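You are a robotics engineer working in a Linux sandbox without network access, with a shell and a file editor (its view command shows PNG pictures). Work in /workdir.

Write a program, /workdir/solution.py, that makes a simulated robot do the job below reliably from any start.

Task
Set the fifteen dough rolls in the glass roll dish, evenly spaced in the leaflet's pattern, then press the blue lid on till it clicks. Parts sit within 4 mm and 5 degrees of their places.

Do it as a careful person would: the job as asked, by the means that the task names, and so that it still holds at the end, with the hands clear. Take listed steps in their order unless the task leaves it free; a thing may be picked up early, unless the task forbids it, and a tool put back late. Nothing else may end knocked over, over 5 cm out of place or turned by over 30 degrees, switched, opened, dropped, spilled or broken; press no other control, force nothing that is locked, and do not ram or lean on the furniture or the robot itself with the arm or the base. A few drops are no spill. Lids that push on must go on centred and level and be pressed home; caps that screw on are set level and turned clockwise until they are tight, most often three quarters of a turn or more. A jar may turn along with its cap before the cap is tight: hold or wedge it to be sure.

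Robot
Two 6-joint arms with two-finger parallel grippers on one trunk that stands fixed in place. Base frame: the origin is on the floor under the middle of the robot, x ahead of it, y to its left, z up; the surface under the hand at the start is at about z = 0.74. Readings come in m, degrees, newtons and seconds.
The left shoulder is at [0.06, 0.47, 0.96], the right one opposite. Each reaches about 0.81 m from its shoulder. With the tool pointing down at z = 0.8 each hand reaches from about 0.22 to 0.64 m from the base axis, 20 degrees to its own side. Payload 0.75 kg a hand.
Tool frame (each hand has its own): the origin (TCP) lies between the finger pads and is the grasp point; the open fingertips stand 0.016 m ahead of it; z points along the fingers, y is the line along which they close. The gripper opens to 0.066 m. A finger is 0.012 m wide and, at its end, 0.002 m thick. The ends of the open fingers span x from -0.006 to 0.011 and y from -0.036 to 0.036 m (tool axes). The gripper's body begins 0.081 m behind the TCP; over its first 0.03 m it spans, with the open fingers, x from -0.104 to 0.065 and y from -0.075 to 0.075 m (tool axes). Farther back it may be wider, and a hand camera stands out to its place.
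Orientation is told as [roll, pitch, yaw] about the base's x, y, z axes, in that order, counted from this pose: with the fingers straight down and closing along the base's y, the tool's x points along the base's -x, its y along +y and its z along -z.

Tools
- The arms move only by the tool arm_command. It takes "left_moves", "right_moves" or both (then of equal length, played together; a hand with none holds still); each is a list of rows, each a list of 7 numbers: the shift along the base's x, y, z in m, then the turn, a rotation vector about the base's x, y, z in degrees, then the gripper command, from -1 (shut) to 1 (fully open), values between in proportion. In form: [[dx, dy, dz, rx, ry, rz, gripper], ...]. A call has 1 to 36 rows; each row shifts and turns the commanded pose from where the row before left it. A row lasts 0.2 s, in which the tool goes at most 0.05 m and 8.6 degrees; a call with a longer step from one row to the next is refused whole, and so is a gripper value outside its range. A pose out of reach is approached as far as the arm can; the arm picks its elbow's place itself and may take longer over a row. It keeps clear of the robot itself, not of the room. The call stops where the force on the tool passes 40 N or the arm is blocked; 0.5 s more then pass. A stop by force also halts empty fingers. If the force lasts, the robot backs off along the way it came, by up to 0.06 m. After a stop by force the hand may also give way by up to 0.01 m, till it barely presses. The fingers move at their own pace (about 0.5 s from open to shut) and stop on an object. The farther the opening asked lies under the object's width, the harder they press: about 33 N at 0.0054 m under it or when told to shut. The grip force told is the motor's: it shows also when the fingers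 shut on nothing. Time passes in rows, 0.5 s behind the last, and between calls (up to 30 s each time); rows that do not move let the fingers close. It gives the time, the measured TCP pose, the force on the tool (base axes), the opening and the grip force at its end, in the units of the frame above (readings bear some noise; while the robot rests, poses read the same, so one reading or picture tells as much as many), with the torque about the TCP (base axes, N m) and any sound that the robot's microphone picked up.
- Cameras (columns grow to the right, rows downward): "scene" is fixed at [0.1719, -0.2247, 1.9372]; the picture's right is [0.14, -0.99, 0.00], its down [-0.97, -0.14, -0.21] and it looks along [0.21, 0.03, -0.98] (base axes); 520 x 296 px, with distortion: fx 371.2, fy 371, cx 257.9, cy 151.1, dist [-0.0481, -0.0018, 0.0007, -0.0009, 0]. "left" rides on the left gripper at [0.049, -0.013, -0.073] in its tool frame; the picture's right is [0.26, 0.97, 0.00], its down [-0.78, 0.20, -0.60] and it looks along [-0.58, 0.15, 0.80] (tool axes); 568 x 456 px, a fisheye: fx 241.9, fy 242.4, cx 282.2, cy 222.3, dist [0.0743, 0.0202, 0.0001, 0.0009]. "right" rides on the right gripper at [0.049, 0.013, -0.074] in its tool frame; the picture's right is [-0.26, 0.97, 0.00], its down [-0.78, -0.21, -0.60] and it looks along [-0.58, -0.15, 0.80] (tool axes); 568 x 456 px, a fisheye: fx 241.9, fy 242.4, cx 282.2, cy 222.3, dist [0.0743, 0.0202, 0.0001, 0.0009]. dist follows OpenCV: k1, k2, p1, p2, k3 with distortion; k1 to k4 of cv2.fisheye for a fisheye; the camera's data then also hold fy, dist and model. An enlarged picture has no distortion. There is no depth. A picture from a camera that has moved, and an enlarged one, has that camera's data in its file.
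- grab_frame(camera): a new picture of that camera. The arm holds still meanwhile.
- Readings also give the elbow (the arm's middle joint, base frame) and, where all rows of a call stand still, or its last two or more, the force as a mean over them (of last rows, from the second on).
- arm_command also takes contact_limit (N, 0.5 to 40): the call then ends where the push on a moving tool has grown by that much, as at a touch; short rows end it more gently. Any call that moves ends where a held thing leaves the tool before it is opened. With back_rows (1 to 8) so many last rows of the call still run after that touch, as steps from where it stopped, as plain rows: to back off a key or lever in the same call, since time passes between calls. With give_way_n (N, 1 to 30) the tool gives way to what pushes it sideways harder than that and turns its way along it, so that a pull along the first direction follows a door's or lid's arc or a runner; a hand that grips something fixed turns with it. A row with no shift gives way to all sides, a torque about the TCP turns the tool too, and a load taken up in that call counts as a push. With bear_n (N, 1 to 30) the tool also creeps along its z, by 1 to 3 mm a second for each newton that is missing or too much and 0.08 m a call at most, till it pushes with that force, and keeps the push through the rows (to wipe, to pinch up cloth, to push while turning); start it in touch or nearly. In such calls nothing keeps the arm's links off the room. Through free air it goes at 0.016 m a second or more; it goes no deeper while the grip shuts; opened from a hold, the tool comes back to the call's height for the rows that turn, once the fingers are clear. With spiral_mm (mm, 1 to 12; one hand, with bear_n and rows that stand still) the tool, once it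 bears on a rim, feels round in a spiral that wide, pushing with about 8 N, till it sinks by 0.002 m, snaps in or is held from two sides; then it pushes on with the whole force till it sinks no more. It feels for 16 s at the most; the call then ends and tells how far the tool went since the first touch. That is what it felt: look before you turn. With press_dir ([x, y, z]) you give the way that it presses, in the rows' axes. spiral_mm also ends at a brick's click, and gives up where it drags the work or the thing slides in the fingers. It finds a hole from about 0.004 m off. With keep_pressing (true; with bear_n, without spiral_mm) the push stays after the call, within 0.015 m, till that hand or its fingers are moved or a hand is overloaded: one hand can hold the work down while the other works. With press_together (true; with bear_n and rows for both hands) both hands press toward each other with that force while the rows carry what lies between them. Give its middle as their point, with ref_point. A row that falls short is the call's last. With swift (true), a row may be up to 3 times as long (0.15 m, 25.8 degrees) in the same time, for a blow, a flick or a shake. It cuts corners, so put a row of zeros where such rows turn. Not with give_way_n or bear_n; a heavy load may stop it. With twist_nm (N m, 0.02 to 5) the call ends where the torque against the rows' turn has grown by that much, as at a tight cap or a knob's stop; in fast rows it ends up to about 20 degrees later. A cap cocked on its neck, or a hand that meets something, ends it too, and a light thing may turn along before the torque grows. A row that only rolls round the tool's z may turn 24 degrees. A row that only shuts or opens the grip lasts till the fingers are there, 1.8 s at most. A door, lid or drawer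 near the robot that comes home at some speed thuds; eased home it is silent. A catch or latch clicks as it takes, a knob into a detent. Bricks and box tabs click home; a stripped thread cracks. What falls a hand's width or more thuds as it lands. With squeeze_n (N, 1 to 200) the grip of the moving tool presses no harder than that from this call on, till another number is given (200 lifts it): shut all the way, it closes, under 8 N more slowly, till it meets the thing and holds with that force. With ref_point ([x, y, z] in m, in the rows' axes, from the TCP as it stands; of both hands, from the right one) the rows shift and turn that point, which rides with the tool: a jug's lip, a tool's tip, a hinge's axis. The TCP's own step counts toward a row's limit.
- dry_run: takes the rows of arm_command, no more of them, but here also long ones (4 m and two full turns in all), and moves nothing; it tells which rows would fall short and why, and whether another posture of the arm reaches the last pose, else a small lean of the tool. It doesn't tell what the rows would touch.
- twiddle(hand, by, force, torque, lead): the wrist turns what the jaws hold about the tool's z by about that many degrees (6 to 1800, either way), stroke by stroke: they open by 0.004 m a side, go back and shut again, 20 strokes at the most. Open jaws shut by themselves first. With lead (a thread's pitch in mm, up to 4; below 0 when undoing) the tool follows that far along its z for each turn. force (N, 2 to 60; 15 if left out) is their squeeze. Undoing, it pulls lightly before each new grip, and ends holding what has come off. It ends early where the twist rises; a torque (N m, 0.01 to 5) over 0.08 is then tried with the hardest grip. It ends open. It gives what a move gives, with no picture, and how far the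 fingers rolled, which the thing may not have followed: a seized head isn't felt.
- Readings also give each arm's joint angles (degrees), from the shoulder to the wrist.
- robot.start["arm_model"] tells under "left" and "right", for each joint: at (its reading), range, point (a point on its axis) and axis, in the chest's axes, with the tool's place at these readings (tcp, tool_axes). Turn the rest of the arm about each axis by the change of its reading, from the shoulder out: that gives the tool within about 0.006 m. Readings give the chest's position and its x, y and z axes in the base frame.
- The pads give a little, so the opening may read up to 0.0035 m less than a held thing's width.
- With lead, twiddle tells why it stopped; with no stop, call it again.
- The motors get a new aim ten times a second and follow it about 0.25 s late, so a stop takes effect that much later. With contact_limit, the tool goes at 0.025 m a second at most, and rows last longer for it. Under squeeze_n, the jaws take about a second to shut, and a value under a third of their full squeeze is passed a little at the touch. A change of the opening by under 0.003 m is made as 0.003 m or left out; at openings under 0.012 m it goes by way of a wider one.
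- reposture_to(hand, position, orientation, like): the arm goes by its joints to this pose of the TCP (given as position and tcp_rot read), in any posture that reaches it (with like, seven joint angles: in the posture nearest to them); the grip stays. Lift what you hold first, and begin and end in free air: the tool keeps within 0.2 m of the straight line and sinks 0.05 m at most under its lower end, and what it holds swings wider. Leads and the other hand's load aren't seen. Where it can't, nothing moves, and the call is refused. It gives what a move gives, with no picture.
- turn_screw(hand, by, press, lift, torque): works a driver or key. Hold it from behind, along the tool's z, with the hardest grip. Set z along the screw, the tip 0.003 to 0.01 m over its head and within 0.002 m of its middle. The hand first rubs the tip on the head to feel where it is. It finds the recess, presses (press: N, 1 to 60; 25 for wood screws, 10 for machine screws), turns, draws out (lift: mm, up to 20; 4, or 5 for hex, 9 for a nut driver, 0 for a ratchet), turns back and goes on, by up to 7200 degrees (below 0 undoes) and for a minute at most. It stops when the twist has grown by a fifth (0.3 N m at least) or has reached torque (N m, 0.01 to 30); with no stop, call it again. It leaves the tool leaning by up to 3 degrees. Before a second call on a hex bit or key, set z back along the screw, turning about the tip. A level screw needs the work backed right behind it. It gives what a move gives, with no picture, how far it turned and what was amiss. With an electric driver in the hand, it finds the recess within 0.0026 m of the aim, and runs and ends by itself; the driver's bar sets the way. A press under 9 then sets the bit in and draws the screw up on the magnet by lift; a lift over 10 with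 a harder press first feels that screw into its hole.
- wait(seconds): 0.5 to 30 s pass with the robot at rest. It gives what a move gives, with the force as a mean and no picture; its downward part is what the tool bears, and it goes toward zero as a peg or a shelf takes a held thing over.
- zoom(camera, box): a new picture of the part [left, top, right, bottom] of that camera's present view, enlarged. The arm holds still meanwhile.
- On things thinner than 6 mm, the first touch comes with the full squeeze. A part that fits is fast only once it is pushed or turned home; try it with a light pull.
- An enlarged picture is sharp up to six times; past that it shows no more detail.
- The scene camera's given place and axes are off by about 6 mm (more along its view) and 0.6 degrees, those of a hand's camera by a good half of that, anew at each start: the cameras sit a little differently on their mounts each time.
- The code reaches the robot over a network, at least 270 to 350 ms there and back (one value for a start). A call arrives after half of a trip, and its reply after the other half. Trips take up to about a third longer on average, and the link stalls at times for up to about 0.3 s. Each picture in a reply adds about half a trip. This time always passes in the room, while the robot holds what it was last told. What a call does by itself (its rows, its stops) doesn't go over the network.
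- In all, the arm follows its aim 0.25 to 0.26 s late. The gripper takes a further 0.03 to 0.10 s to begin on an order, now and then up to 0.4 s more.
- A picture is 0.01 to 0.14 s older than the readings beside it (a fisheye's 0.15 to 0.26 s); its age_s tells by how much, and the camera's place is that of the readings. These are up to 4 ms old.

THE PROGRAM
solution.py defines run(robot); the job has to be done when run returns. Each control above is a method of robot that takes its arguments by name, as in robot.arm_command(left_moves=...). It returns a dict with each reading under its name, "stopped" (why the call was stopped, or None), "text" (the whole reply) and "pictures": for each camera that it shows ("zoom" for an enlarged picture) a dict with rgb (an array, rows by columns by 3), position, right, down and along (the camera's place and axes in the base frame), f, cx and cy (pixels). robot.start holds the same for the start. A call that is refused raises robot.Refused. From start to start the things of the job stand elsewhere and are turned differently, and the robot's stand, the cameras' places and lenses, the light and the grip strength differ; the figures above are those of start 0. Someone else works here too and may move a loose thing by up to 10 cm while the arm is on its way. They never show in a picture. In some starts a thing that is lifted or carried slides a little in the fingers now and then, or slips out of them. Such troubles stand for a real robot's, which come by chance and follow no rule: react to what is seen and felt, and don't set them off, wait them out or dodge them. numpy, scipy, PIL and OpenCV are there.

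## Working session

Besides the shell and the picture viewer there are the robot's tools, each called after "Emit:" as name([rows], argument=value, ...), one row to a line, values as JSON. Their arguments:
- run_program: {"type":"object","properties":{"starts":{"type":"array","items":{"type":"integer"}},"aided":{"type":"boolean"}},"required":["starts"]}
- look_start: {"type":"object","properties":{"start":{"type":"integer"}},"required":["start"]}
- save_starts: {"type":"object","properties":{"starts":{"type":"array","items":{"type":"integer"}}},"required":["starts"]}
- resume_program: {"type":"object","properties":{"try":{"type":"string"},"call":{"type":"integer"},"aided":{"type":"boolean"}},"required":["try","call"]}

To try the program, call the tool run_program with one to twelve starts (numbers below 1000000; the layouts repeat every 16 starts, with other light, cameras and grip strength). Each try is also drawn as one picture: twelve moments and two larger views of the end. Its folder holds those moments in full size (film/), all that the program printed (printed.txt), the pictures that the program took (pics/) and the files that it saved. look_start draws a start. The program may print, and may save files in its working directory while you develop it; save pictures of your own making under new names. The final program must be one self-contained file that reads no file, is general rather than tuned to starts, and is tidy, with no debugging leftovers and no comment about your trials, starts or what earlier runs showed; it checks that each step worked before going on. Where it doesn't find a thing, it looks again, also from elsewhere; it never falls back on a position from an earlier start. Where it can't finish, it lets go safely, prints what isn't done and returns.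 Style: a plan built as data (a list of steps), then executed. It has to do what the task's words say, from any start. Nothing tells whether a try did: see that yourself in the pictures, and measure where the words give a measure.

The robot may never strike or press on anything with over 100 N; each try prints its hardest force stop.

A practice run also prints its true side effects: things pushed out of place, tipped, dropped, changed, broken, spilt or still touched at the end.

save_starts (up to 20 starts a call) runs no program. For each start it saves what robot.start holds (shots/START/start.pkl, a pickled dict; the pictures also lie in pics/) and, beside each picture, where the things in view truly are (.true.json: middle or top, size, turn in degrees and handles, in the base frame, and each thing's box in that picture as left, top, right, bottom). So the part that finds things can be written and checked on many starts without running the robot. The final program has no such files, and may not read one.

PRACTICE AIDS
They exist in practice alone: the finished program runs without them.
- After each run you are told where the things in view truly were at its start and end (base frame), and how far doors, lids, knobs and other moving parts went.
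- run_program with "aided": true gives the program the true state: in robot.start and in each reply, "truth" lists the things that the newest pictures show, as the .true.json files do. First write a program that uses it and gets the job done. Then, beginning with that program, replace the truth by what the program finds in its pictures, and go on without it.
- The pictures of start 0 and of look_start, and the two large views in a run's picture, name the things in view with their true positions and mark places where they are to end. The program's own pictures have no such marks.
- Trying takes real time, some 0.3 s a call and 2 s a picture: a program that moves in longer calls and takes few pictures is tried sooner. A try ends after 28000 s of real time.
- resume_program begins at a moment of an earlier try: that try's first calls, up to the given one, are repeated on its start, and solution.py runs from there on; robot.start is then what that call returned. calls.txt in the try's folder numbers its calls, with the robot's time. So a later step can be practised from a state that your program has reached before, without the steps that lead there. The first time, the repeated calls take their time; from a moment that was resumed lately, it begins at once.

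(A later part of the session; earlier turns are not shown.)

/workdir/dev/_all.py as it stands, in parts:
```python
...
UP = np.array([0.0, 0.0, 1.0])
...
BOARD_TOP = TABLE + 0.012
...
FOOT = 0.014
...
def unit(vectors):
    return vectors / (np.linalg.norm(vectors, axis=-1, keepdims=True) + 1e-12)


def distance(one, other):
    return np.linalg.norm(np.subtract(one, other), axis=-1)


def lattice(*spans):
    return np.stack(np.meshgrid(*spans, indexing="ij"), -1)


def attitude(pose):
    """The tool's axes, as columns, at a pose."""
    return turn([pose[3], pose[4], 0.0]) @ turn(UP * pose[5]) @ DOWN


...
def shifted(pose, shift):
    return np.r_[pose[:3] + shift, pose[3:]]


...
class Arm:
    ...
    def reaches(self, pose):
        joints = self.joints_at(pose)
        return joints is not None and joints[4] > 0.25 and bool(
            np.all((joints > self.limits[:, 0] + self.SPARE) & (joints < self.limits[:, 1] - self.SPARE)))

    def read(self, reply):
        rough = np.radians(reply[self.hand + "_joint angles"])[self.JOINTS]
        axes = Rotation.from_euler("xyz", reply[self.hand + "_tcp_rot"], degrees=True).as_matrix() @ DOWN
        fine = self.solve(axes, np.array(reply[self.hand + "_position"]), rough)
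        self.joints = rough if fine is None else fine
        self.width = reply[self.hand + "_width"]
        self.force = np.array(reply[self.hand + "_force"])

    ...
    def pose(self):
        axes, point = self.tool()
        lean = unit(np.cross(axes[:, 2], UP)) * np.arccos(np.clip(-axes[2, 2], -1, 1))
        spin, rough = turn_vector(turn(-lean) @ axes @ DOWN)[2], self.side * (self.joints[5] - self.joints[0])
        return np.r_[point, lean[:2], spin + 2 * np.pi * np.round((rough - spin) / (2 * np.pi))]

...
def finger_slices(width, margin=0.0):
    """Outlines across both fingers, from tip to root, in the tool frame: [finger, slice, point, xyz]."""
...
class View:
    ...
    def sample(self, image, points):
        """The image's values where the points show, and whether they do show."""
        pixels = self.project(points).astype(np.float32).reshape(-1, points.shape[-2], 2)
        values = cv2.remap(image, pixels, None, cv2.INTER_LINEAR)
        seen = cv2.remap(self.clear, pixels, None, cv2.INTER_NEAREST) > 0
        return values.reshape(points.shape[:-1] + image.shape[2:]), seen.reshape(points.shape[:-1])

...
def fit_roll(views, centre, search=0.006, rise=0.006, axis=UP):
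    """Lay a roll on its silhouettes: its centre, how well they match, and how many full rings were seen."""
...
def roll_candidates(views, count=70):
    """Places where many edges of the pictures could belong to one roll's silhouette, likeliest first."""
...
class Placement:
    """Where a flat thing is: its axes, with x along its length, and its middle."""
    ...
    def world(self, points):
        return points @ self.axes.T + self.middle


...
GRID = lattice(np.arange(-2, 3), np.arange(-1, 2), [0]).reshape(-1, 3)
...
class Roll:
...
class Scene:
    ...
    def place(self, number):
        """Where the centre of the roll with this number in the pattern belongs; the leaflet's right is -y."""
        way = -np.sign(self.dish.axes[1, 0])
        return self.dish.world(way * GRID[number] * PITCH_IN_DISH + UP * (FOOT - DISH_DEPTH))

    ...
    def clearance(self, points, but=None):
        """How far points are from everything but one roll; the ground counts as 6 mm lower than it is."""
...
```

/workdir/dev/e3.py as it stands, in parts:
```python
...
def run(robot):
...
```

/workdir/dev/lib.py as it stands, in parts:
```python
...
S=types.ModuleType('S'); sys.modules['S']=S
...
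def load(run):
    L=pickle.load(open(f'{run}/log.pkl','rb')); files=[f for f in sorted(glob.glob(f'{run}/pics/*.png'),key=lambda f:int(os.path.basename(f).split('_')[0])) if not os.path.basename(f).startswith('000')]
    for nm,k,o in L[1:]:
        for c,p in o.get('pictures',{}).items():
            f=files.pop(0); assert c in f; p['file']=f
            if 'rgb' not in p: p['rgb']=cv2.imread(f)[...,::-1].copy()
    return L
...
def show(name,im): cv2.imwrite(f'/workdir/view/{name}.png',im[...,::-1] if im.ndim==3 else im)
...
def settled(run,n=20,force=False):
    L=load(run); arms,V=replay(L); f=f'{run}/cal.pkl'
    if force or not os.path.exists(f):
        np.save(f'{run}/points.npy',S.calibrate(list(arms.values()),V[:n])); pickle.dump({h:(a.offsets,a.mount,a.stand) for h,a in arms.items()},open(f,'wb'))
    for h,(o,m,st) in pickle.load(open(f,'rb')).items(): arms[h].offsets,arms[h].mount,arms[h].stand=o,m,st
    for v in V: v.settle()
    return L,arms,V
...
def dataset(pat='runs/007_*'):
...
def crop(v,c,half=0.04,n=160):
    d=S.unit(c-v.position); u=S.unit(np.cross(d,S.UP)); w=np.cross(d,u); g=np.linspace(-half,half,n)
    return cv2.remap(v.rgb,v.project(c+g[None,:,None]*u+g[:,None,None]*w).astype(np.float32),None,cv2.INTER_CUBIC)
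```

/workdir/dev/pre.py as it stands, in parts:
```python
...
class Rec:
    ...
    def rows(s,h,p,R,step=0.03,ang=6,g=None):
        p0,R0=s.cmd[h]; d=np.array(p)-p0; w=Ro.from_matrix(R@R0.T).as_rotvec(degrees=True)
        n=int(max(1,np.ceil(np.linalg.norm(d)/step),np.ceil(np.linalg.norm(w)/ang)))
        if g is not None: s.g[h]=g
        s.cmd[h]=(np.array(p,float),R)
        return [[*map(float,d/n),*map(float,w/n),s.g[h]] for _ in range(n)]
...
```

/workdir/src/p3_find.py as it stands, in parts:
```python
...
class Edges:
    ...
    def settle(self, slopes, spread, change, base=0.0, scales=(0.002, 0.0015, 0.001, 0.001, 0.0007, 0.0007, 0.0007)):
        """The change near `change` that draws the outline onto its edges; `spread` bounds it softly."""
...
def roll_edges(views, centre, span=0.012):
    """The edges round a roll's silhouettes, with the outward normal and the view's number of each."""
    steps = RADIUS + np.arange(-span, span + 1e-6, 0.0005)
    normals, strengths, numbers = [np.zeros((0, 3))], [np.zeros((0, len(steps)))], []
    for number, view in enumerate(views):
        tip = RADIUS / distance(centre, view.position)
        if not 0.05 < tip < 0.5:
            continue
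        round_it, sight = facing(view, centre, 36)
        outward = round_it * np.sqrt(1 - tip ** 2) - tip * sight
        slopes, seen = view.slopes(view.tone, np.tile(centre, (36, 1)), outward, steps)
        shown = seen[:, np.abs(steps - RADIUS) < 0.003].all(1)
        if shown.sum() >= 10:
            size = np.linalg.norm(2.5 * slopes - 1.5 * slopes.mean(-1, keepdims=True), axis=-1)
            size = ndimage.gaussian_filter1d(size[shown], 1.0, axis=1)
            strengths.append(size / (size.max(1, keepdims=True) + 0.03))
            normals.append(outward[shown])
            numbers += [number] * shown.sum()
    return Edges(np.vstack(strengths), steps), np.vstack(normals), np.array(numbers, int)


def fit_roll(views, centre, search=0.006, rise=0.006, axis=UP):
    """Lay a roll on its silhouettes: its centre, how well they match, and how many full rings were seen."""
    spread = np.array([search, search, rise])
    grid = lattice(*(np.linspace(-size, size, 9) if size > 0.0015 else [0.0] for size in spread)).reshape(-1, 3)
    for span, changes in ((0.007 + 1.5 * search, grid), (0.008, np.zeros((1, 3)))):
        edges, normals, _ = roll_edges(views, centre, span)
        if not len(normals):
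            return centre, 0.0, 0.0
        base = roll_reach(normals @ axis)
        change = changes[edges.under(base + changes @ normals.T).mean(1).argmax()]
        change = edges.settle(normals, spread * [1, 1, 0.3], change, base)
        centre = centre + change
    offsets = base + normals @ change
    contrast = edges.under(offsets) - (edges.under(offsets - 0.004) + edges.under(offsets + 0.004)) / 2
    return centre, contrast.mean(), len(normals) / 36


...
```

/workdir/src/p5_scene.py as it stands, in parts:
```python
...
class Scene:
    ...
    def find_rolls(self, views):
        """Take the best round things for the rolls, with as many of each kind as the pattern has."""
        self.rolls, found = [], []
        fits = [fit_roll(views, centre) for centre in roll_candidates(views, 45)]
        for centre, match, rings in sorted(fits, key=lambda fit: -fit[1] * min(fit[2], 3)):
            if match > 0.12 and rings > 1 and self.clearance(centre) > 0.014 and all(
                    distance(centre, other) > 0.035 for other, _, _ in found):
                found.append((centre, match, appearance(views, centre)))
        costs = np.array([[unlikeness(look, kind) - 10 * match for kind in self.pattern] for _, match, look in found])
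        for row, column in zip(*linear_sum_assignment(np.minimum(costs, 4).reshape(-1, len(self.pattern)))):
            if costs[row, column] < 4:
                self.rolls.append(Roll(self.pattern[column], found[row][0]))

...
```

```bash
cd /workdir && cat > dev/t13.py <<'E'
import sys,time; sys.path.insert(0,'dev')
from lib import *
DS=dataset(); SC=pickle.load(open('dev/scenes.pkl','rb')); rows=[]
for d,sc in zip(DS,SC):
    C=None
    for r in sc['rolls']:
        T=min(d.T,key=lambda t:S.distance(t['p'],r['centre'])); e=S.distance(T['p'],r['centre'])
        if e>0.003 and not T['tilt']:
            if C is None: C=S.roll_candidates(d.V,45)
            print(d.run[-7:],T['kind'],T['p'].round(3),((r['centre']-T['p'])*1000).round(1),'cands',[((c-T['p'])*1000).round() for c in C if S.distance(c,T['p'])<0.03],'from truth',[np.round(x,2) for x in (lambda f:((f[0]-T['p'])*1000,f[1],f[2]))(S.fit_roll(d.V,T['p']))],'from found',np.round(S.fit_roll(d.V,r['centre'])[1:],2))
            vs=[v for v in sorted(d.V,key=lambda v:S.distance(v.position,T['p'])) if v.sample(v.tone,T['p'][None])[1].all()][:8]; ims=[]
            for v in vs:
                im=crop(v,T['p'],0.05,200); dd=S.unit(T['p']-v.position); u=S.unit(np.cross(dd,S.UP)); w=np.cross(dd,u); o=r['centre']-T['p']
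                cv2.circle(im,(int(100+o@u*2000),int(100+o@w*2000)),44,(0,255,0),1); ims.append(im)
            rows.append(np.hstack(ims+[ims[0]*0]*(8-len(ims))))
show('a',np.vstack(rows))
E
python3 dev/t13.py
```

```text
start32 poppy [0.62  0.094 0.755] [-2.6  1.1  3. ] cands [array([-4.,  2.,  5.])] from truth [array([-0.58,  0.19,  0.29]), np.float64(0.45), np.float64(4.0)] from found [0.44 4.  ]
start37 white [0.644 0.21  0.754] [-7.9  0.2 10. ] cands [array([-10.,  -0.,  12.])] from truth [array([ 0.01, -0.3 ,  0.28]), np.float64(0.76), np.float64(0.94)] from found [0.58 1.94]
start41 poppy [0.588 0.335 0.754] [-1.4 -0.7  2.6] cands [array([-5., -2.,  6.])] from truth [array([-0.16, -0.35,  0.32]), np.float64(0.44), np.float64(4.0)] from found [0.43 4.  ]
start42 poppy [0.602 0.152 0.754] [-2.3  0.3  3.3] cands [array([-4.,  1.,  6.])] from truth [array([ 0.13, -0.21,  0.01]), np.float64(0.46), np.float64(3.72)] from found [0.46 4.72]
start44 white [0.601 0.227 0.754] [-1.6  0.4  3. ] cands [array([-3.,  1.,  6.])] from truth [array([-0.31,  0.45,  1.08]), np.float64(0.69), np.float64(2.5)] from found [0.69 2.5 ]
start44 rye [0.331 0.247 0.766] [ 0.4  0.6 -3. ] cands [array([-0., -1., -6.])] from truth [array([0.3 , 0.53, 0.12]), np.float64(0.25), np.float64(5.47)] from found [0.24 5.47]
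```

View /workdir/view/a.png

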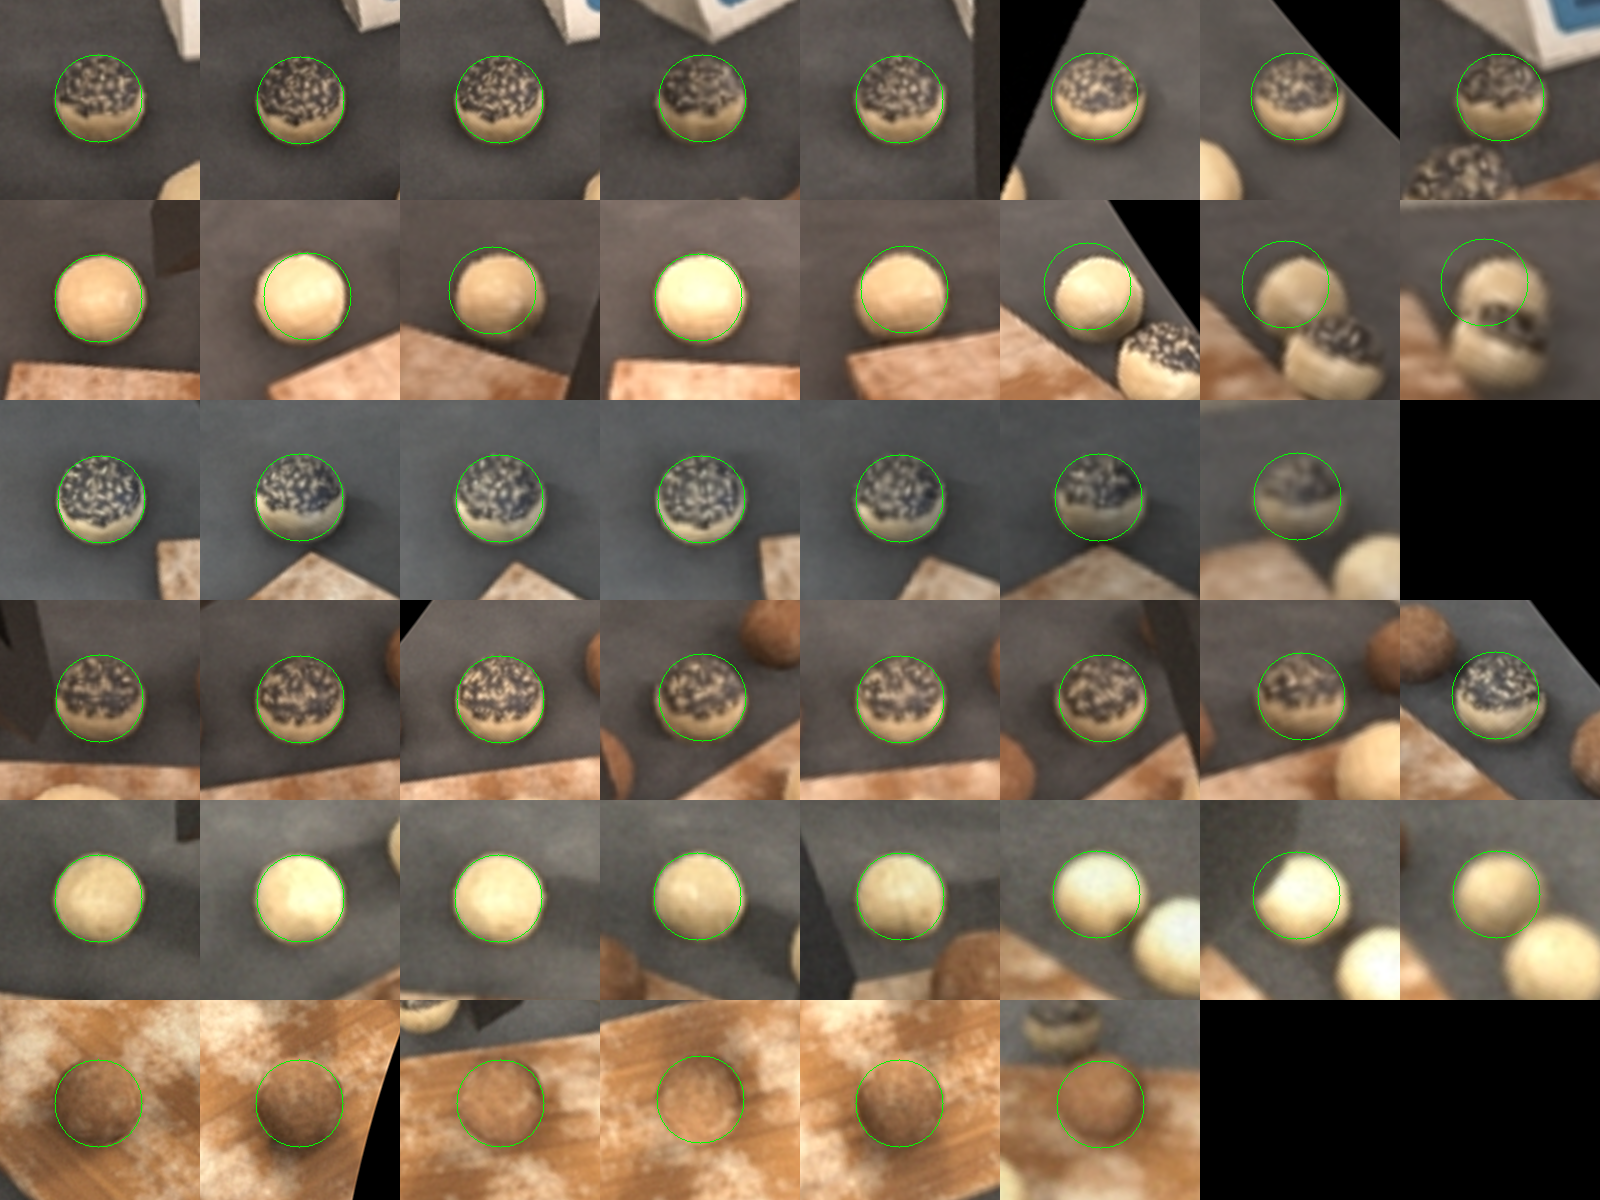

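```bash
cd /workdir && python3 - <<'E'
s=open('src/p3_find.py').read()
s=s.replace("if not 0.05 < tip < 0.5:","if not 0.04 < tip < 0.5:")
s=s.replace("edges.settle(normals, spread * [1, 1, 0.3], change, base)","edges.settle(normals, spread, change, base)")
open('src/p3_find.py','w').write(s)
s=open('src/p5_scene.py').read()
s=s.replace("fits = [fit_roll(views, centre) for centre in roll_candidates(views, 45)]","fits = [fit_roll(views, fit_roll(views, centre)[0]) for centre in roll_candidates(views, 45)]")
open('src/p5_scene.py','w').write(s)
E
python3 dev/t12.py
```

```text
match 0.42/0.27 start32 rwrwpwprpwpwrwr [ 0.736 -0.124  0.884] 15 7s
     h [-0.7 -0.5 -0.5 -0.4 -0.2 -0.1 -0.1  0.2  0.4  0.4  0.8  1.   1.   1.1  1.2]
match 0.45/0.30 start33 rwrwpwprpwpwrwr [ 0.709 -0.098  0.883] 15 6s
     rye rye 28 2.6 mm up False h 7.2 [0.04 0.27 0.27 0.02] [0.4 6.4 6.5]
     h [-1.5 -1.  -0.7 -0.3 -0.2  0.3  0.6  0.7  0.8  0.8  0.8  0.8  1.1  1.4  7.2]
match 0.46/0.30 start34 rwrwpwprpwpwrwr [ 0.738 -0.324  0.882] 15 6s
     h [-0.6 -0.   0.   0.   0.2  0.2  0.3  0.4  0.6  1.   1.   1.   1.5  1.5  1.7]
match 0.45/0.29 start37 rwrwpwprpwpwrwr [ 0.792 -0.226  0.883] 15 6s
     rye rye 163 0.9 mm up False h 7.3 [0.14 0.26 0.27 0.02] [0.6 5.8 6.2]
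     poppy poppy 23 2.4 mm up False h 5.9 [0.35 0.09 0.16 0.08] [2.4 3.4 5. ]
     h [-1.1 -0.8 -0.4 -0.3 -0.3 -0.1  0.4  0.5  0.5  0.7  0.8  1.2  1.3  5.9  7.3]
match 0.41/0.27 start38 rwrwpwprpwpwrwr [ 0.702 -0.187  0.882] 15 6s
     h [-0.4 -0.1  0.   0.1  0.1  0.5  0.6  0.6  0.8  0.9  0.9  0.9  1.1  1.3  1.6]
match 0.43/0.28 start39 rwrwpwprpwpwrwr [ 0.731 -0.196  0.883] 15 6s
     h [-0.7 -0.5 -0.4  0.2  0.3  0.4  0.5  0.5  0.7  0.7  0.9  1.3  1.3  1.5  1.6]
match 0.44/0.29 start40 rwrwpwprpwpwrwr [ 0.735 -0.336  0.885] 15 6s
     h [-0.6 -0.5 -0.4 -0.   0.   0.2  0.2  0.4  0.5  0.6  0.6  0.6  0.8  1.   1.2]
match 0.41/0.27 start41 rwrwpwprpwpwrwr [0.714 0.006 0.884] 15 6s
     white white 26 2.7 mm up False h 7.8 [0.76 0.06 0.18 0.02] [0.6 5.6 6.4]
     rye rye 117 3.6 mm up False h 8.0 [0.07 0.26 0.24 0.02] [0.3 5.9 5.9]
     h [-1.1 -0.5 -0.3 -0.3 -0.3 -0.3 -0.1  0.1  0.2  0.7  0.8  1.   1.   7.8  8. ]
match 0.46/0.30 start42 rwrwpwprpwpwrwr [ 0.715 -0.133  0.884] 15 6s
     h [-1.  -0.8 -0.5 -0.5 -0.5 -0.5 -0.2 -0.1  0.3  0.4  0.4  0.6  0.7  1.3  1.3]
match 0.35/0.24 start43 rwrwpwprpwpwrwr [ 0.71  -0.09   0.883] 15 7s
     h [-1.  -0.3 -0.3 -0.1 -0.1 -0.   0.   0.1  0.2  0.3  0.3  0.4  0.5  0.6  1.7]
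match 0.42/0.26 start44 rwrwpwprpwpwrwr [ 0.71  -0.111  0.882] 15 6s
     h [-1.5 -0.9 -0.4 -0.2 -0.1 -0.1  0.1  0.2  0.7  0.7  0.7  0.7  1.2  1.4  1.6]
match 0.48/0.31 start45 rwrwpwprpwpwrwr [ 0.665 -0.188  0.883] 15 6s
     h [-1.  -0.7 -0.3 -0.2 -0.1 -0.1  0.1  0.2  0.3  0.3  0.3  0.4  0.5  0.6  0.6]
```

```bash
cd /workdir && cat > src/p6_plan.py <<'E'


# ------------------------------------------------------------------- grips

HELD = np.array([0.001, 0.0, 0.0095])  # a held roll's centre in the tool frame
TAKING, LEAVING = 0.056, 0.047  # the fingers' openings as they come to a roll and as they leave it
HOVER, NEAR = 0.085, 0.04
LEANS = np.radians(np.arange(-42, 43, 7))
WRIST_TURNS = np.radians(np.arange(-160, 161, 10))


def hand_points(opening):
    """Points on the fingers, the gripper's body and the camera, in the tool frame."""
    body = lattice(np.linspace(-0.104, 0.075, 7), np.linspace(-0.075, 0.075, 6), [-0.081])
    camera = lattice([0.035, 0.075], [-0.03, 0.0, 0.03], [-0.06])
    return np.vstack([part.reshape(-1, 3) for part in (finger_slices(opening), body, camera)])


def holding(grip, centre, held=HELD):
    """The pose, turned as `grip` is, that puts a held roll's centre at this point."""
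    return np.r_[centre - attitude(grip) @ held, grip[3:]]


def rated_grips(scene, arm, roll, centre, opening):
    """For each of LEANS, the cost and the pose of the best grip on a roll there; the fingers close level."""
    way, points, rated = centre - arm.shoulder, hand_points(opening), []
    spins = np.arctan2(way[1], way[0]) + WRIST_TURNS
    for lean in LEANS:
        poses = [holding(np.r_[centre, -lean * np.sin(spin), lean * np.cos(spin), spin], centre) for spin in spins]
        poses, axes = np.array(poses), np.array([attitude(pose) for pose in poses])
        stretch = distance(poses[:, :3] - 0.2 * axes[:, :, 2], arm.shoulder)
        room = scene.clearance(poses[:, None, :3] + points @ axes.swapaxes(1, 2), but=roll).min(1)
        costs = ((np.maximum(0.014 - room, 0) / 0.004) ** 2 + (np.maximum(stretch - 0.55, 0) / 0.025) ** 2
                 + (lean / 0.45) ** 2 + (WRIST_TURNS / 4) ** 2)
        usable = (index for index in np.argsort(costs) if room[index] > 0 and stretch[index] < 0.59
                  and arm.reaches(poses[index]) and arm.reaches(shifted(poses[index], UP * HOVER)))
        best = next(usable, None)
        rated.append((np.inf, None) if best is None else (costs[best], poses[best]))
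    return rated


@dataclass
class Carry:
    """How an arm is to take a roll and leave it; the roll ends leaning by `tilt` more than it did."""

    cost: float
    arm: Arm
    take: np.ndarray
    leave: np.ndarray
    tilt: float


def best_carry(scene, arm, roll, goal, slack=0):
    """The cheapest way to bring a roll to the goal; the hand's lean may change by `slack` steps on the way."""
    takes = enumerate(rated_grips(scene, arm, roll, roll.centre, TAKING))
    leaves = enumerate(rated_grips(scene, arm, roll, goal, LEAVING))
    carries = (Carry(take[0] + leave[0] + 0.4 * abs(first - second), arm, take[1], leave[1], LEANS[first] - LEANS[second])
               for (first, take), (second, leave) in itertools.product(takes, leaves) if abs(first - second) <= slack)
    return min(carries, key=lambda carry: carry.cost)


def free_spot(scene, roll, arms):
    """A roomy spot on the board for a roll's centre, as well within the reach of these arms as may be."""
    spots = scene.board.world(lattice(np.linspace(-0.15, 0.15, 31), np.linspace(-0.085, 0.085, 18), [0]).reshape(-1, 3))
    spots[:, 2] = BOARD_TOP + FOOT
    round_it = lattice([-1, 0, 1], [-1, 0, 1], [0]).reshape(-1, 3)
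    room = scene.clearance(spots[:, None] + 0.035 * unit(round_it) + UP * 0.01, but=roll).min(1)
    stretch = np.max([distance(spots[:, :2], arm.shoulder[:2]) for arm in arms], axis=0)
    costs = (np.maximum(0.02 - room, 0) / 0.008) ** 2 + (np.maximum(stretch - 0.53, 0) / 0.04) ** 2
    return spots[np.argmin(costs + (np.maximum(0.32 - spots[:, 0], 0) / 0.06) ** 2)]
E
cat > dev/t14.py <<'E'
import sys,time; sys.path.insert(0,'dev')
from lib import *
def scenes():
    out=[]
    for s in pickle.load(open('dev/scenes.pkl','rb')):
        sc=object.__new__(S.Scene)
        for k,v in s.items(): setattr(sc,k,S.Placement(**v) if isinstance(v,dict) else [S.Roll(**r) for r in v] if k=='rolls' else v)
        out.append(sc)
    return out
def room(sc,pose,op,roll): return sc.clearance(pose[:3]+S.hand_points(op)@S.attitude(pose).T,but=roll).min()*1000
def lean(p): return np.degrees(-p[3]*np.sin(p[5])+p[4]*np.cos(p[5]))
if __name__=='__main__':
  SC=scenes(); runs=sorted(glob.glob('runs/007_*'))
  for k in (0,2):
    sc=SC[k]; arms=settled(runs[k])[1]; a=arms['right']; full=[S.Roll('x',sc.place(n)) for n in range(15)]; sc.rolls=full
    for n in range(15):
        t=time.time()
        for op in (S.LEAVING,S.TAKING):
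            R=S.rated_grips(sc,a,full[n],sc.place(n)+S.UP*0.002,op); c,p=min(R,key=lambda r:r[0])
            print(n,S.GRID[n][:2],'cost %.1f lean %.0f spin %.0f room %.1f'%(c,lean(p),np.degrees(p[5]),room(sc,p,op,full[n])) if p is not None else None,np.round([r[0] for r in R]) if op==S.LEAVING else '',end='  ')
        print('%.1fs'%(time.time()-t))
E
python3 dev/t14.py
```

```text
0 [-2 -1] cost 4.7 lean -14 spin 135 room 5.7 [inf 12.  7.  6.  5.  7. 10.  7.  5.  6.  7. 13. inf]  0 [-2 -1] cost 7.3 lean -14 spin 135 room 3.5   0.4s
1 [-2  0] cost 0.3 lean 0 spin 88 room 12.1 [inf 10.  2.  1.  1.  0.  0.  0.  1.  1.  2.  5. inf]  1 [-2  0] cost 2.3 lean 0 spin 88 room 8.0   0.4s
2 [-2  1] cost 4.8 lean -14 spin 42 room 5.5 [inf 13.  7.  6.  5.  7. 10.  9.  8.  6.  7. 13. inf]  2 [-2  1] cost 7.3 lean -14 spin 42 room 3.4   0.4s
3 [-1 -1] cost 3.5 lean 0 spin -0 room 6.6 [ 9.  6.  5.  5.  4.  4.  4.  4.  4.  4.  5. inf inf]  3 [-1 -1] cost 6.8 lean -7 spin 140 room 3.8   0.4s
4 [-1  0] cost 0.2 lean 0 spin 52 room 12.5 [inf  9.  2.  1.  1.  0.  0.  0.  1.  1.  2.  8. inf]  4 [-1  0] cost 0.9 lean 0 spin 132 room 10.5   0.4s
5 [-1  1] cost 3.5 lean 0 spin -3 room 6.6 [10.  6.  5.  4.  4.  4.  3.  4.  4.  5.  5. inf inf]  5 [-1  1] cost 6.1 lean -7 spin 37 room 4.2   0.4s
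6 [ 0 -1] cost 3.6 lean 0 spin 3 room 6.4 [14.  7.  6.  5.  4.  4.  4.  4.  4.  5.  6. 14. inf]  6 [ 0 -1] cost 5.8 lean 14 spin 43 room 4.6   0.4s
7 [0 0] cost 0.3 lean 0 spin 86 room 12.1 [inf  8.  2.  1.  1.  0.  0.  0.  1.  1.  2.  6. inf]  7 [0 0] cost 0.6 lean 0 spin 46 room 10.9   0.4s
8 [0 1] cost 3.5 lean 0 spin 0 room 6.6 [ 9.  6.  5.  4.  4.  4.  3.  4.  4.  5.  5. inf inf]  8 [0 1] cost 6.5 lean -7 spin -40 room 4.0   0.4s
9 [ 1 -1] cost 3.7 lean 0 spin -6 room 6.3 [inf  7.  6.  5.  4.  4.  4.  4.  4.  5.  6. inf inf]  9 [ 1 -1] cost 6.2 lean 14 spin -46 room 4.4   0.4s
10 [1 0] cost 0.2 lean 0 spin -53 room 13.2 [inf  9.  2.  1.  1.  0.  0.  0.  1.  1.  2.  5. inf]  10 [1 0] cost 0.3 lean 0 spin 47 room 11.9   0.4s
11 [1 1] cost 3.6 lean 0 spin 3 room 6.4 [13.  6.  6.  5.  4.  4.  4.  4.  4.  6.  7. inf inf]  11 [1 1] cost 5.8 lean -14 spin 43 room 4.6   0.4s
12 [ 2 -1] cost 4.5 lean 14 spin 43 room 5.8 [inf 12.  7.  6.  6.  7. 10.  7.  4.  6.  7. 12. inf]  12 [ 2 -1] cost 7.1 lean 14 spin 43 room 3.5   0.4s
13 [2 0] cost 0.3 lean 0 spin 88 room 12.1 [inf 10.  2.  1.  1.  0.  0.  0.  1.  1.  2.  5. inf]  13 [2 0] cost 2.3 lean 0 spin 88 room 8.0   0.4s
14 [2 1] cost 4.4 lean -14 spin -46 room 6.0 [inf 11.  7.  6.  4.  7. 10.  7.  5.  6.  7. 13. inf]  14 [2 1] cost 7.0 lean -14 spin -46 room 3.7   0.4s
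0 [-2 -1] cost 3.6 lean 14 spin -48 room 6.9 [inf 10.  7.  6.  4.  6. 10.  6.  4.  6.  7. inf inf]  0 [-2 -1] cost 6.7 lean 14 spin -48 room 4.0   0.4s
1 [-2  0] cost 0.3 lean 0 spin 86 room 12.1 [inf  8.  2.  1.  1.  0.  0.  0.  1.  1.  2.  6. inf]  1 [-2  0] cost 2.3 lean 0 spin 86 room 8.0   0.4s
2 [-2  1] cost 4.7 lean -14 spin 50 room 5.6 [inf 11.  7.  5.  5.  8. 10.  9.  5.  6.  7. inf inf]  2 [-2  1] cost 8.0 lean -14 spin 40 room 2.9   0.4s
3 [-1 -1] cost 3.7 lean 0 spin -6 room 6.4 [14.  7.  6.  5.  4.  4.  4.  4.  4.  5.  6. 12. inf]  3 [-1 -1] cost 6.0 lean 14 spin -46 room 4.6   0.4s
4 [-1  0] cost 0.1 lean 0 spin 48 room 12.7 [inf 10.  1.  1.  1.  0.  0.  0.  1.  1.  2.  5. inf]  4 [-1  0] cost 0.2 lean 0 spin 48 room 12.1   0.4s
5 [-1  1] cost 3.7 lean 0 spin -6 room 6.3 [15.  7.  6.  5.  4.  4.  4.  4.  4.  5.  6. inf inf]  5 [-1  1] cost 6.1 lean -14 spin 44 room 4.3   0.4s
6 [ 0 -1] cost 3.7 lean 0 spin -6 room 6.3 [14. 11.  6.  5.  4.  4.  4.  4.  4.  5.  6. inf inf]  6 [ 0 -1] cost 6.0 lean 14 spin -46 room 4.5   0.4s
7 [0 0] cost 0.1 lean 0 spin 49 room 13.3 [inf 10.  2.  1.  1.  0.  0.  0.  1.  1.  2.  5. inf]  7 [0 0] cost 0.3 lean 0 spin -51 room 12.1   0.4s
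8 [0 1] cost 3.4 lean -14 spin 46 room 7.0 [11.  6.  7.  5.  3.  4.  3.  4.  4.  6.  8. inf inf]  8 [0 1] cost 6.2 lean -7 spin 36 room 4.1   0.4s
9 [ 1 -1] cost 3.3 lean 14 spin -48 room 7.1 [inf 12.  7.  6.  4.  4.  4.  4.  3.  5.  5. 14. inf]  9 [ 1 -1] cost 5.9 lean 14 spin 42 room 4.5   0.4s
10 [1 0] cost 0.1 lean 0 spin 49 room 13.2 [inf 11.  2.  1.  1.  0.  0.  0.  1.  1.  2.  5. inf]  10 [1 0] cost 0.3 lean 0 spin -51 room 12.1   0.4s
11 [1 1] cost 3.5 lean 0 spin -3 room 6.5 [inf  9.  7.  5.  4.  4.  3.  4.  4.  5.  7. 14. inf]  11 [1 1] cost 6.5 lean -7 spin 37 room 3.9   0.4s
12 [ 2 -1] cost 4.0 lean 14 spin 48 room 6.4 [inf 14.  7.  6.  4.  8. 10.  7.  4.  6.  7. inf inf]  12 [ 2 -1] cost 8.0 lean 14 spin 48 room 2.9   0.4s
13 [2 0] cost 0.4 lean 0 spin -92 room 12.1 [inf 11.  2.  1.  1.  0.  0.  0.  1.  1.  2.  5. inf]  13 [2 0] cost 2.4 lean 0 spin -92 room 8.0   0.4s
14 [2 1] cost 4.3 lean -14 spin -52 room 6.1 [inf 13.  7.  5.  4.  8. 10.  8.  5.  6.  7. inf inf]  14 [2 1] cost 8.3 lean -21 spin -52 room 3.0   0.4s
```

```bash
cd /workdir && python3 - <<'E'
import pickle
L=pickle.load(open('runs/006_start3/log.pkl','rb'))
for n,(nm,k,o) in enumerate(L):
    if 'snap' in o.get('text',''):
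        print(n,nm,{a:b for a,b in k.items() if 'moves' not in a}); print({a:b for a,b in o.items() if a not in('truth','pictures')})
E
```

```text
79 arm_command {'bear_n': 24}
{'stopped': None, 'text': "time_s: 148.0\nleft_position: [0.3189, 0.5017, 0.9976]\nleft_tcp_rot: [0.3, 0.4, -0.1]\nleft_force: [0.0, 0.1, -0.1]\nleft_mean force: [0.21, -0.01, -0.2]\nleft_moment: [0.01, 0.02, 0.01]\nleft_width: 0.066\nleft_gripper_force: 0.1\nleft_joint angles: [-6.7, -16.9, 0.0, 119.8, -0.3, 77.5, -6.8]\nleft_elbow: [0.03, 0.4659, 1.2641]\nright_position: [0.3559, -0.2416, 0.8338]\nright_tcp_rot: [0.6, -2.9, 89.4]\nright_force: [-8.0, -6.7, 22.6]\nright_mean force: [-7.91, -5.82, 21.87]\nright_moment: [-0.28, 0.28, 0.04]\nright_width: 0.0156\nright_gripper_force: 20.9\nright_joint angles: [36.2, 16.7, 0.0, 114.4, 3.6, 47.7, -55.6]\nright_elbow: [0.175, -0.3851, 1.2299]\nright joints allow a turn about the tool's z of: [230.0, -120.0]\nchest position: [-0.0004, -0.0001, 0.9601]\nchest axes: [[1.0, 0.0, 0.0005], [0.0, 1.0, 0.0], [-0.0005, 0.0, 1.0]]\nheard: snap", 'time_s': 148.0, 'left_position': [0.3189, 0.5017, 0.9976], 'left_tcp_rot': [0.3, 0.4, -0.1], 'left_force': [0.0, 0.1, -0.1], 'left_mean force': [0.21, -0.01, -0.2], 'left_moment': [0.01, 0.02, 0.01], 'left_width': 0.066, 'left_gripper_force': 0.1, 'left_joint angles': [-6.7, -16.9, 0.0, 119.8, -0.3, 77.5, -6.8], 'left_elbow': [0.03, 0.4659, 1.2641], 'right_position': [0.3559, -0.2416, 0.8338], 'right_tcp_rot': [0.6, -2.9, 89.4], 'right_force': [-8.0, -6.7, 22.6], 'right_mean force': [-7.91, -5.82, 21.87], 'right_moment': [-0.28, 0.28, 0.04], 'right_width': 0.0156, 'right_gripper_force': 20.9, 'right_joint angles': [36.2, 16.7, 0.0, 114.4, 3.6, 47.7, -55.6], 'right_elbow': [0.175, -0.3851, 1.2299], "right joints allow a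 turn about the tool's z of": [230.0, -120.0], 'chest position': [-0.0004, -0.0001, 0.9601], 'chest axes': [[1.0, 0.0, 0.0005], [0.0, 1.0, 0.0], [-0.0005, 0.0, 1.0]], 'heard': 'snap'}
```

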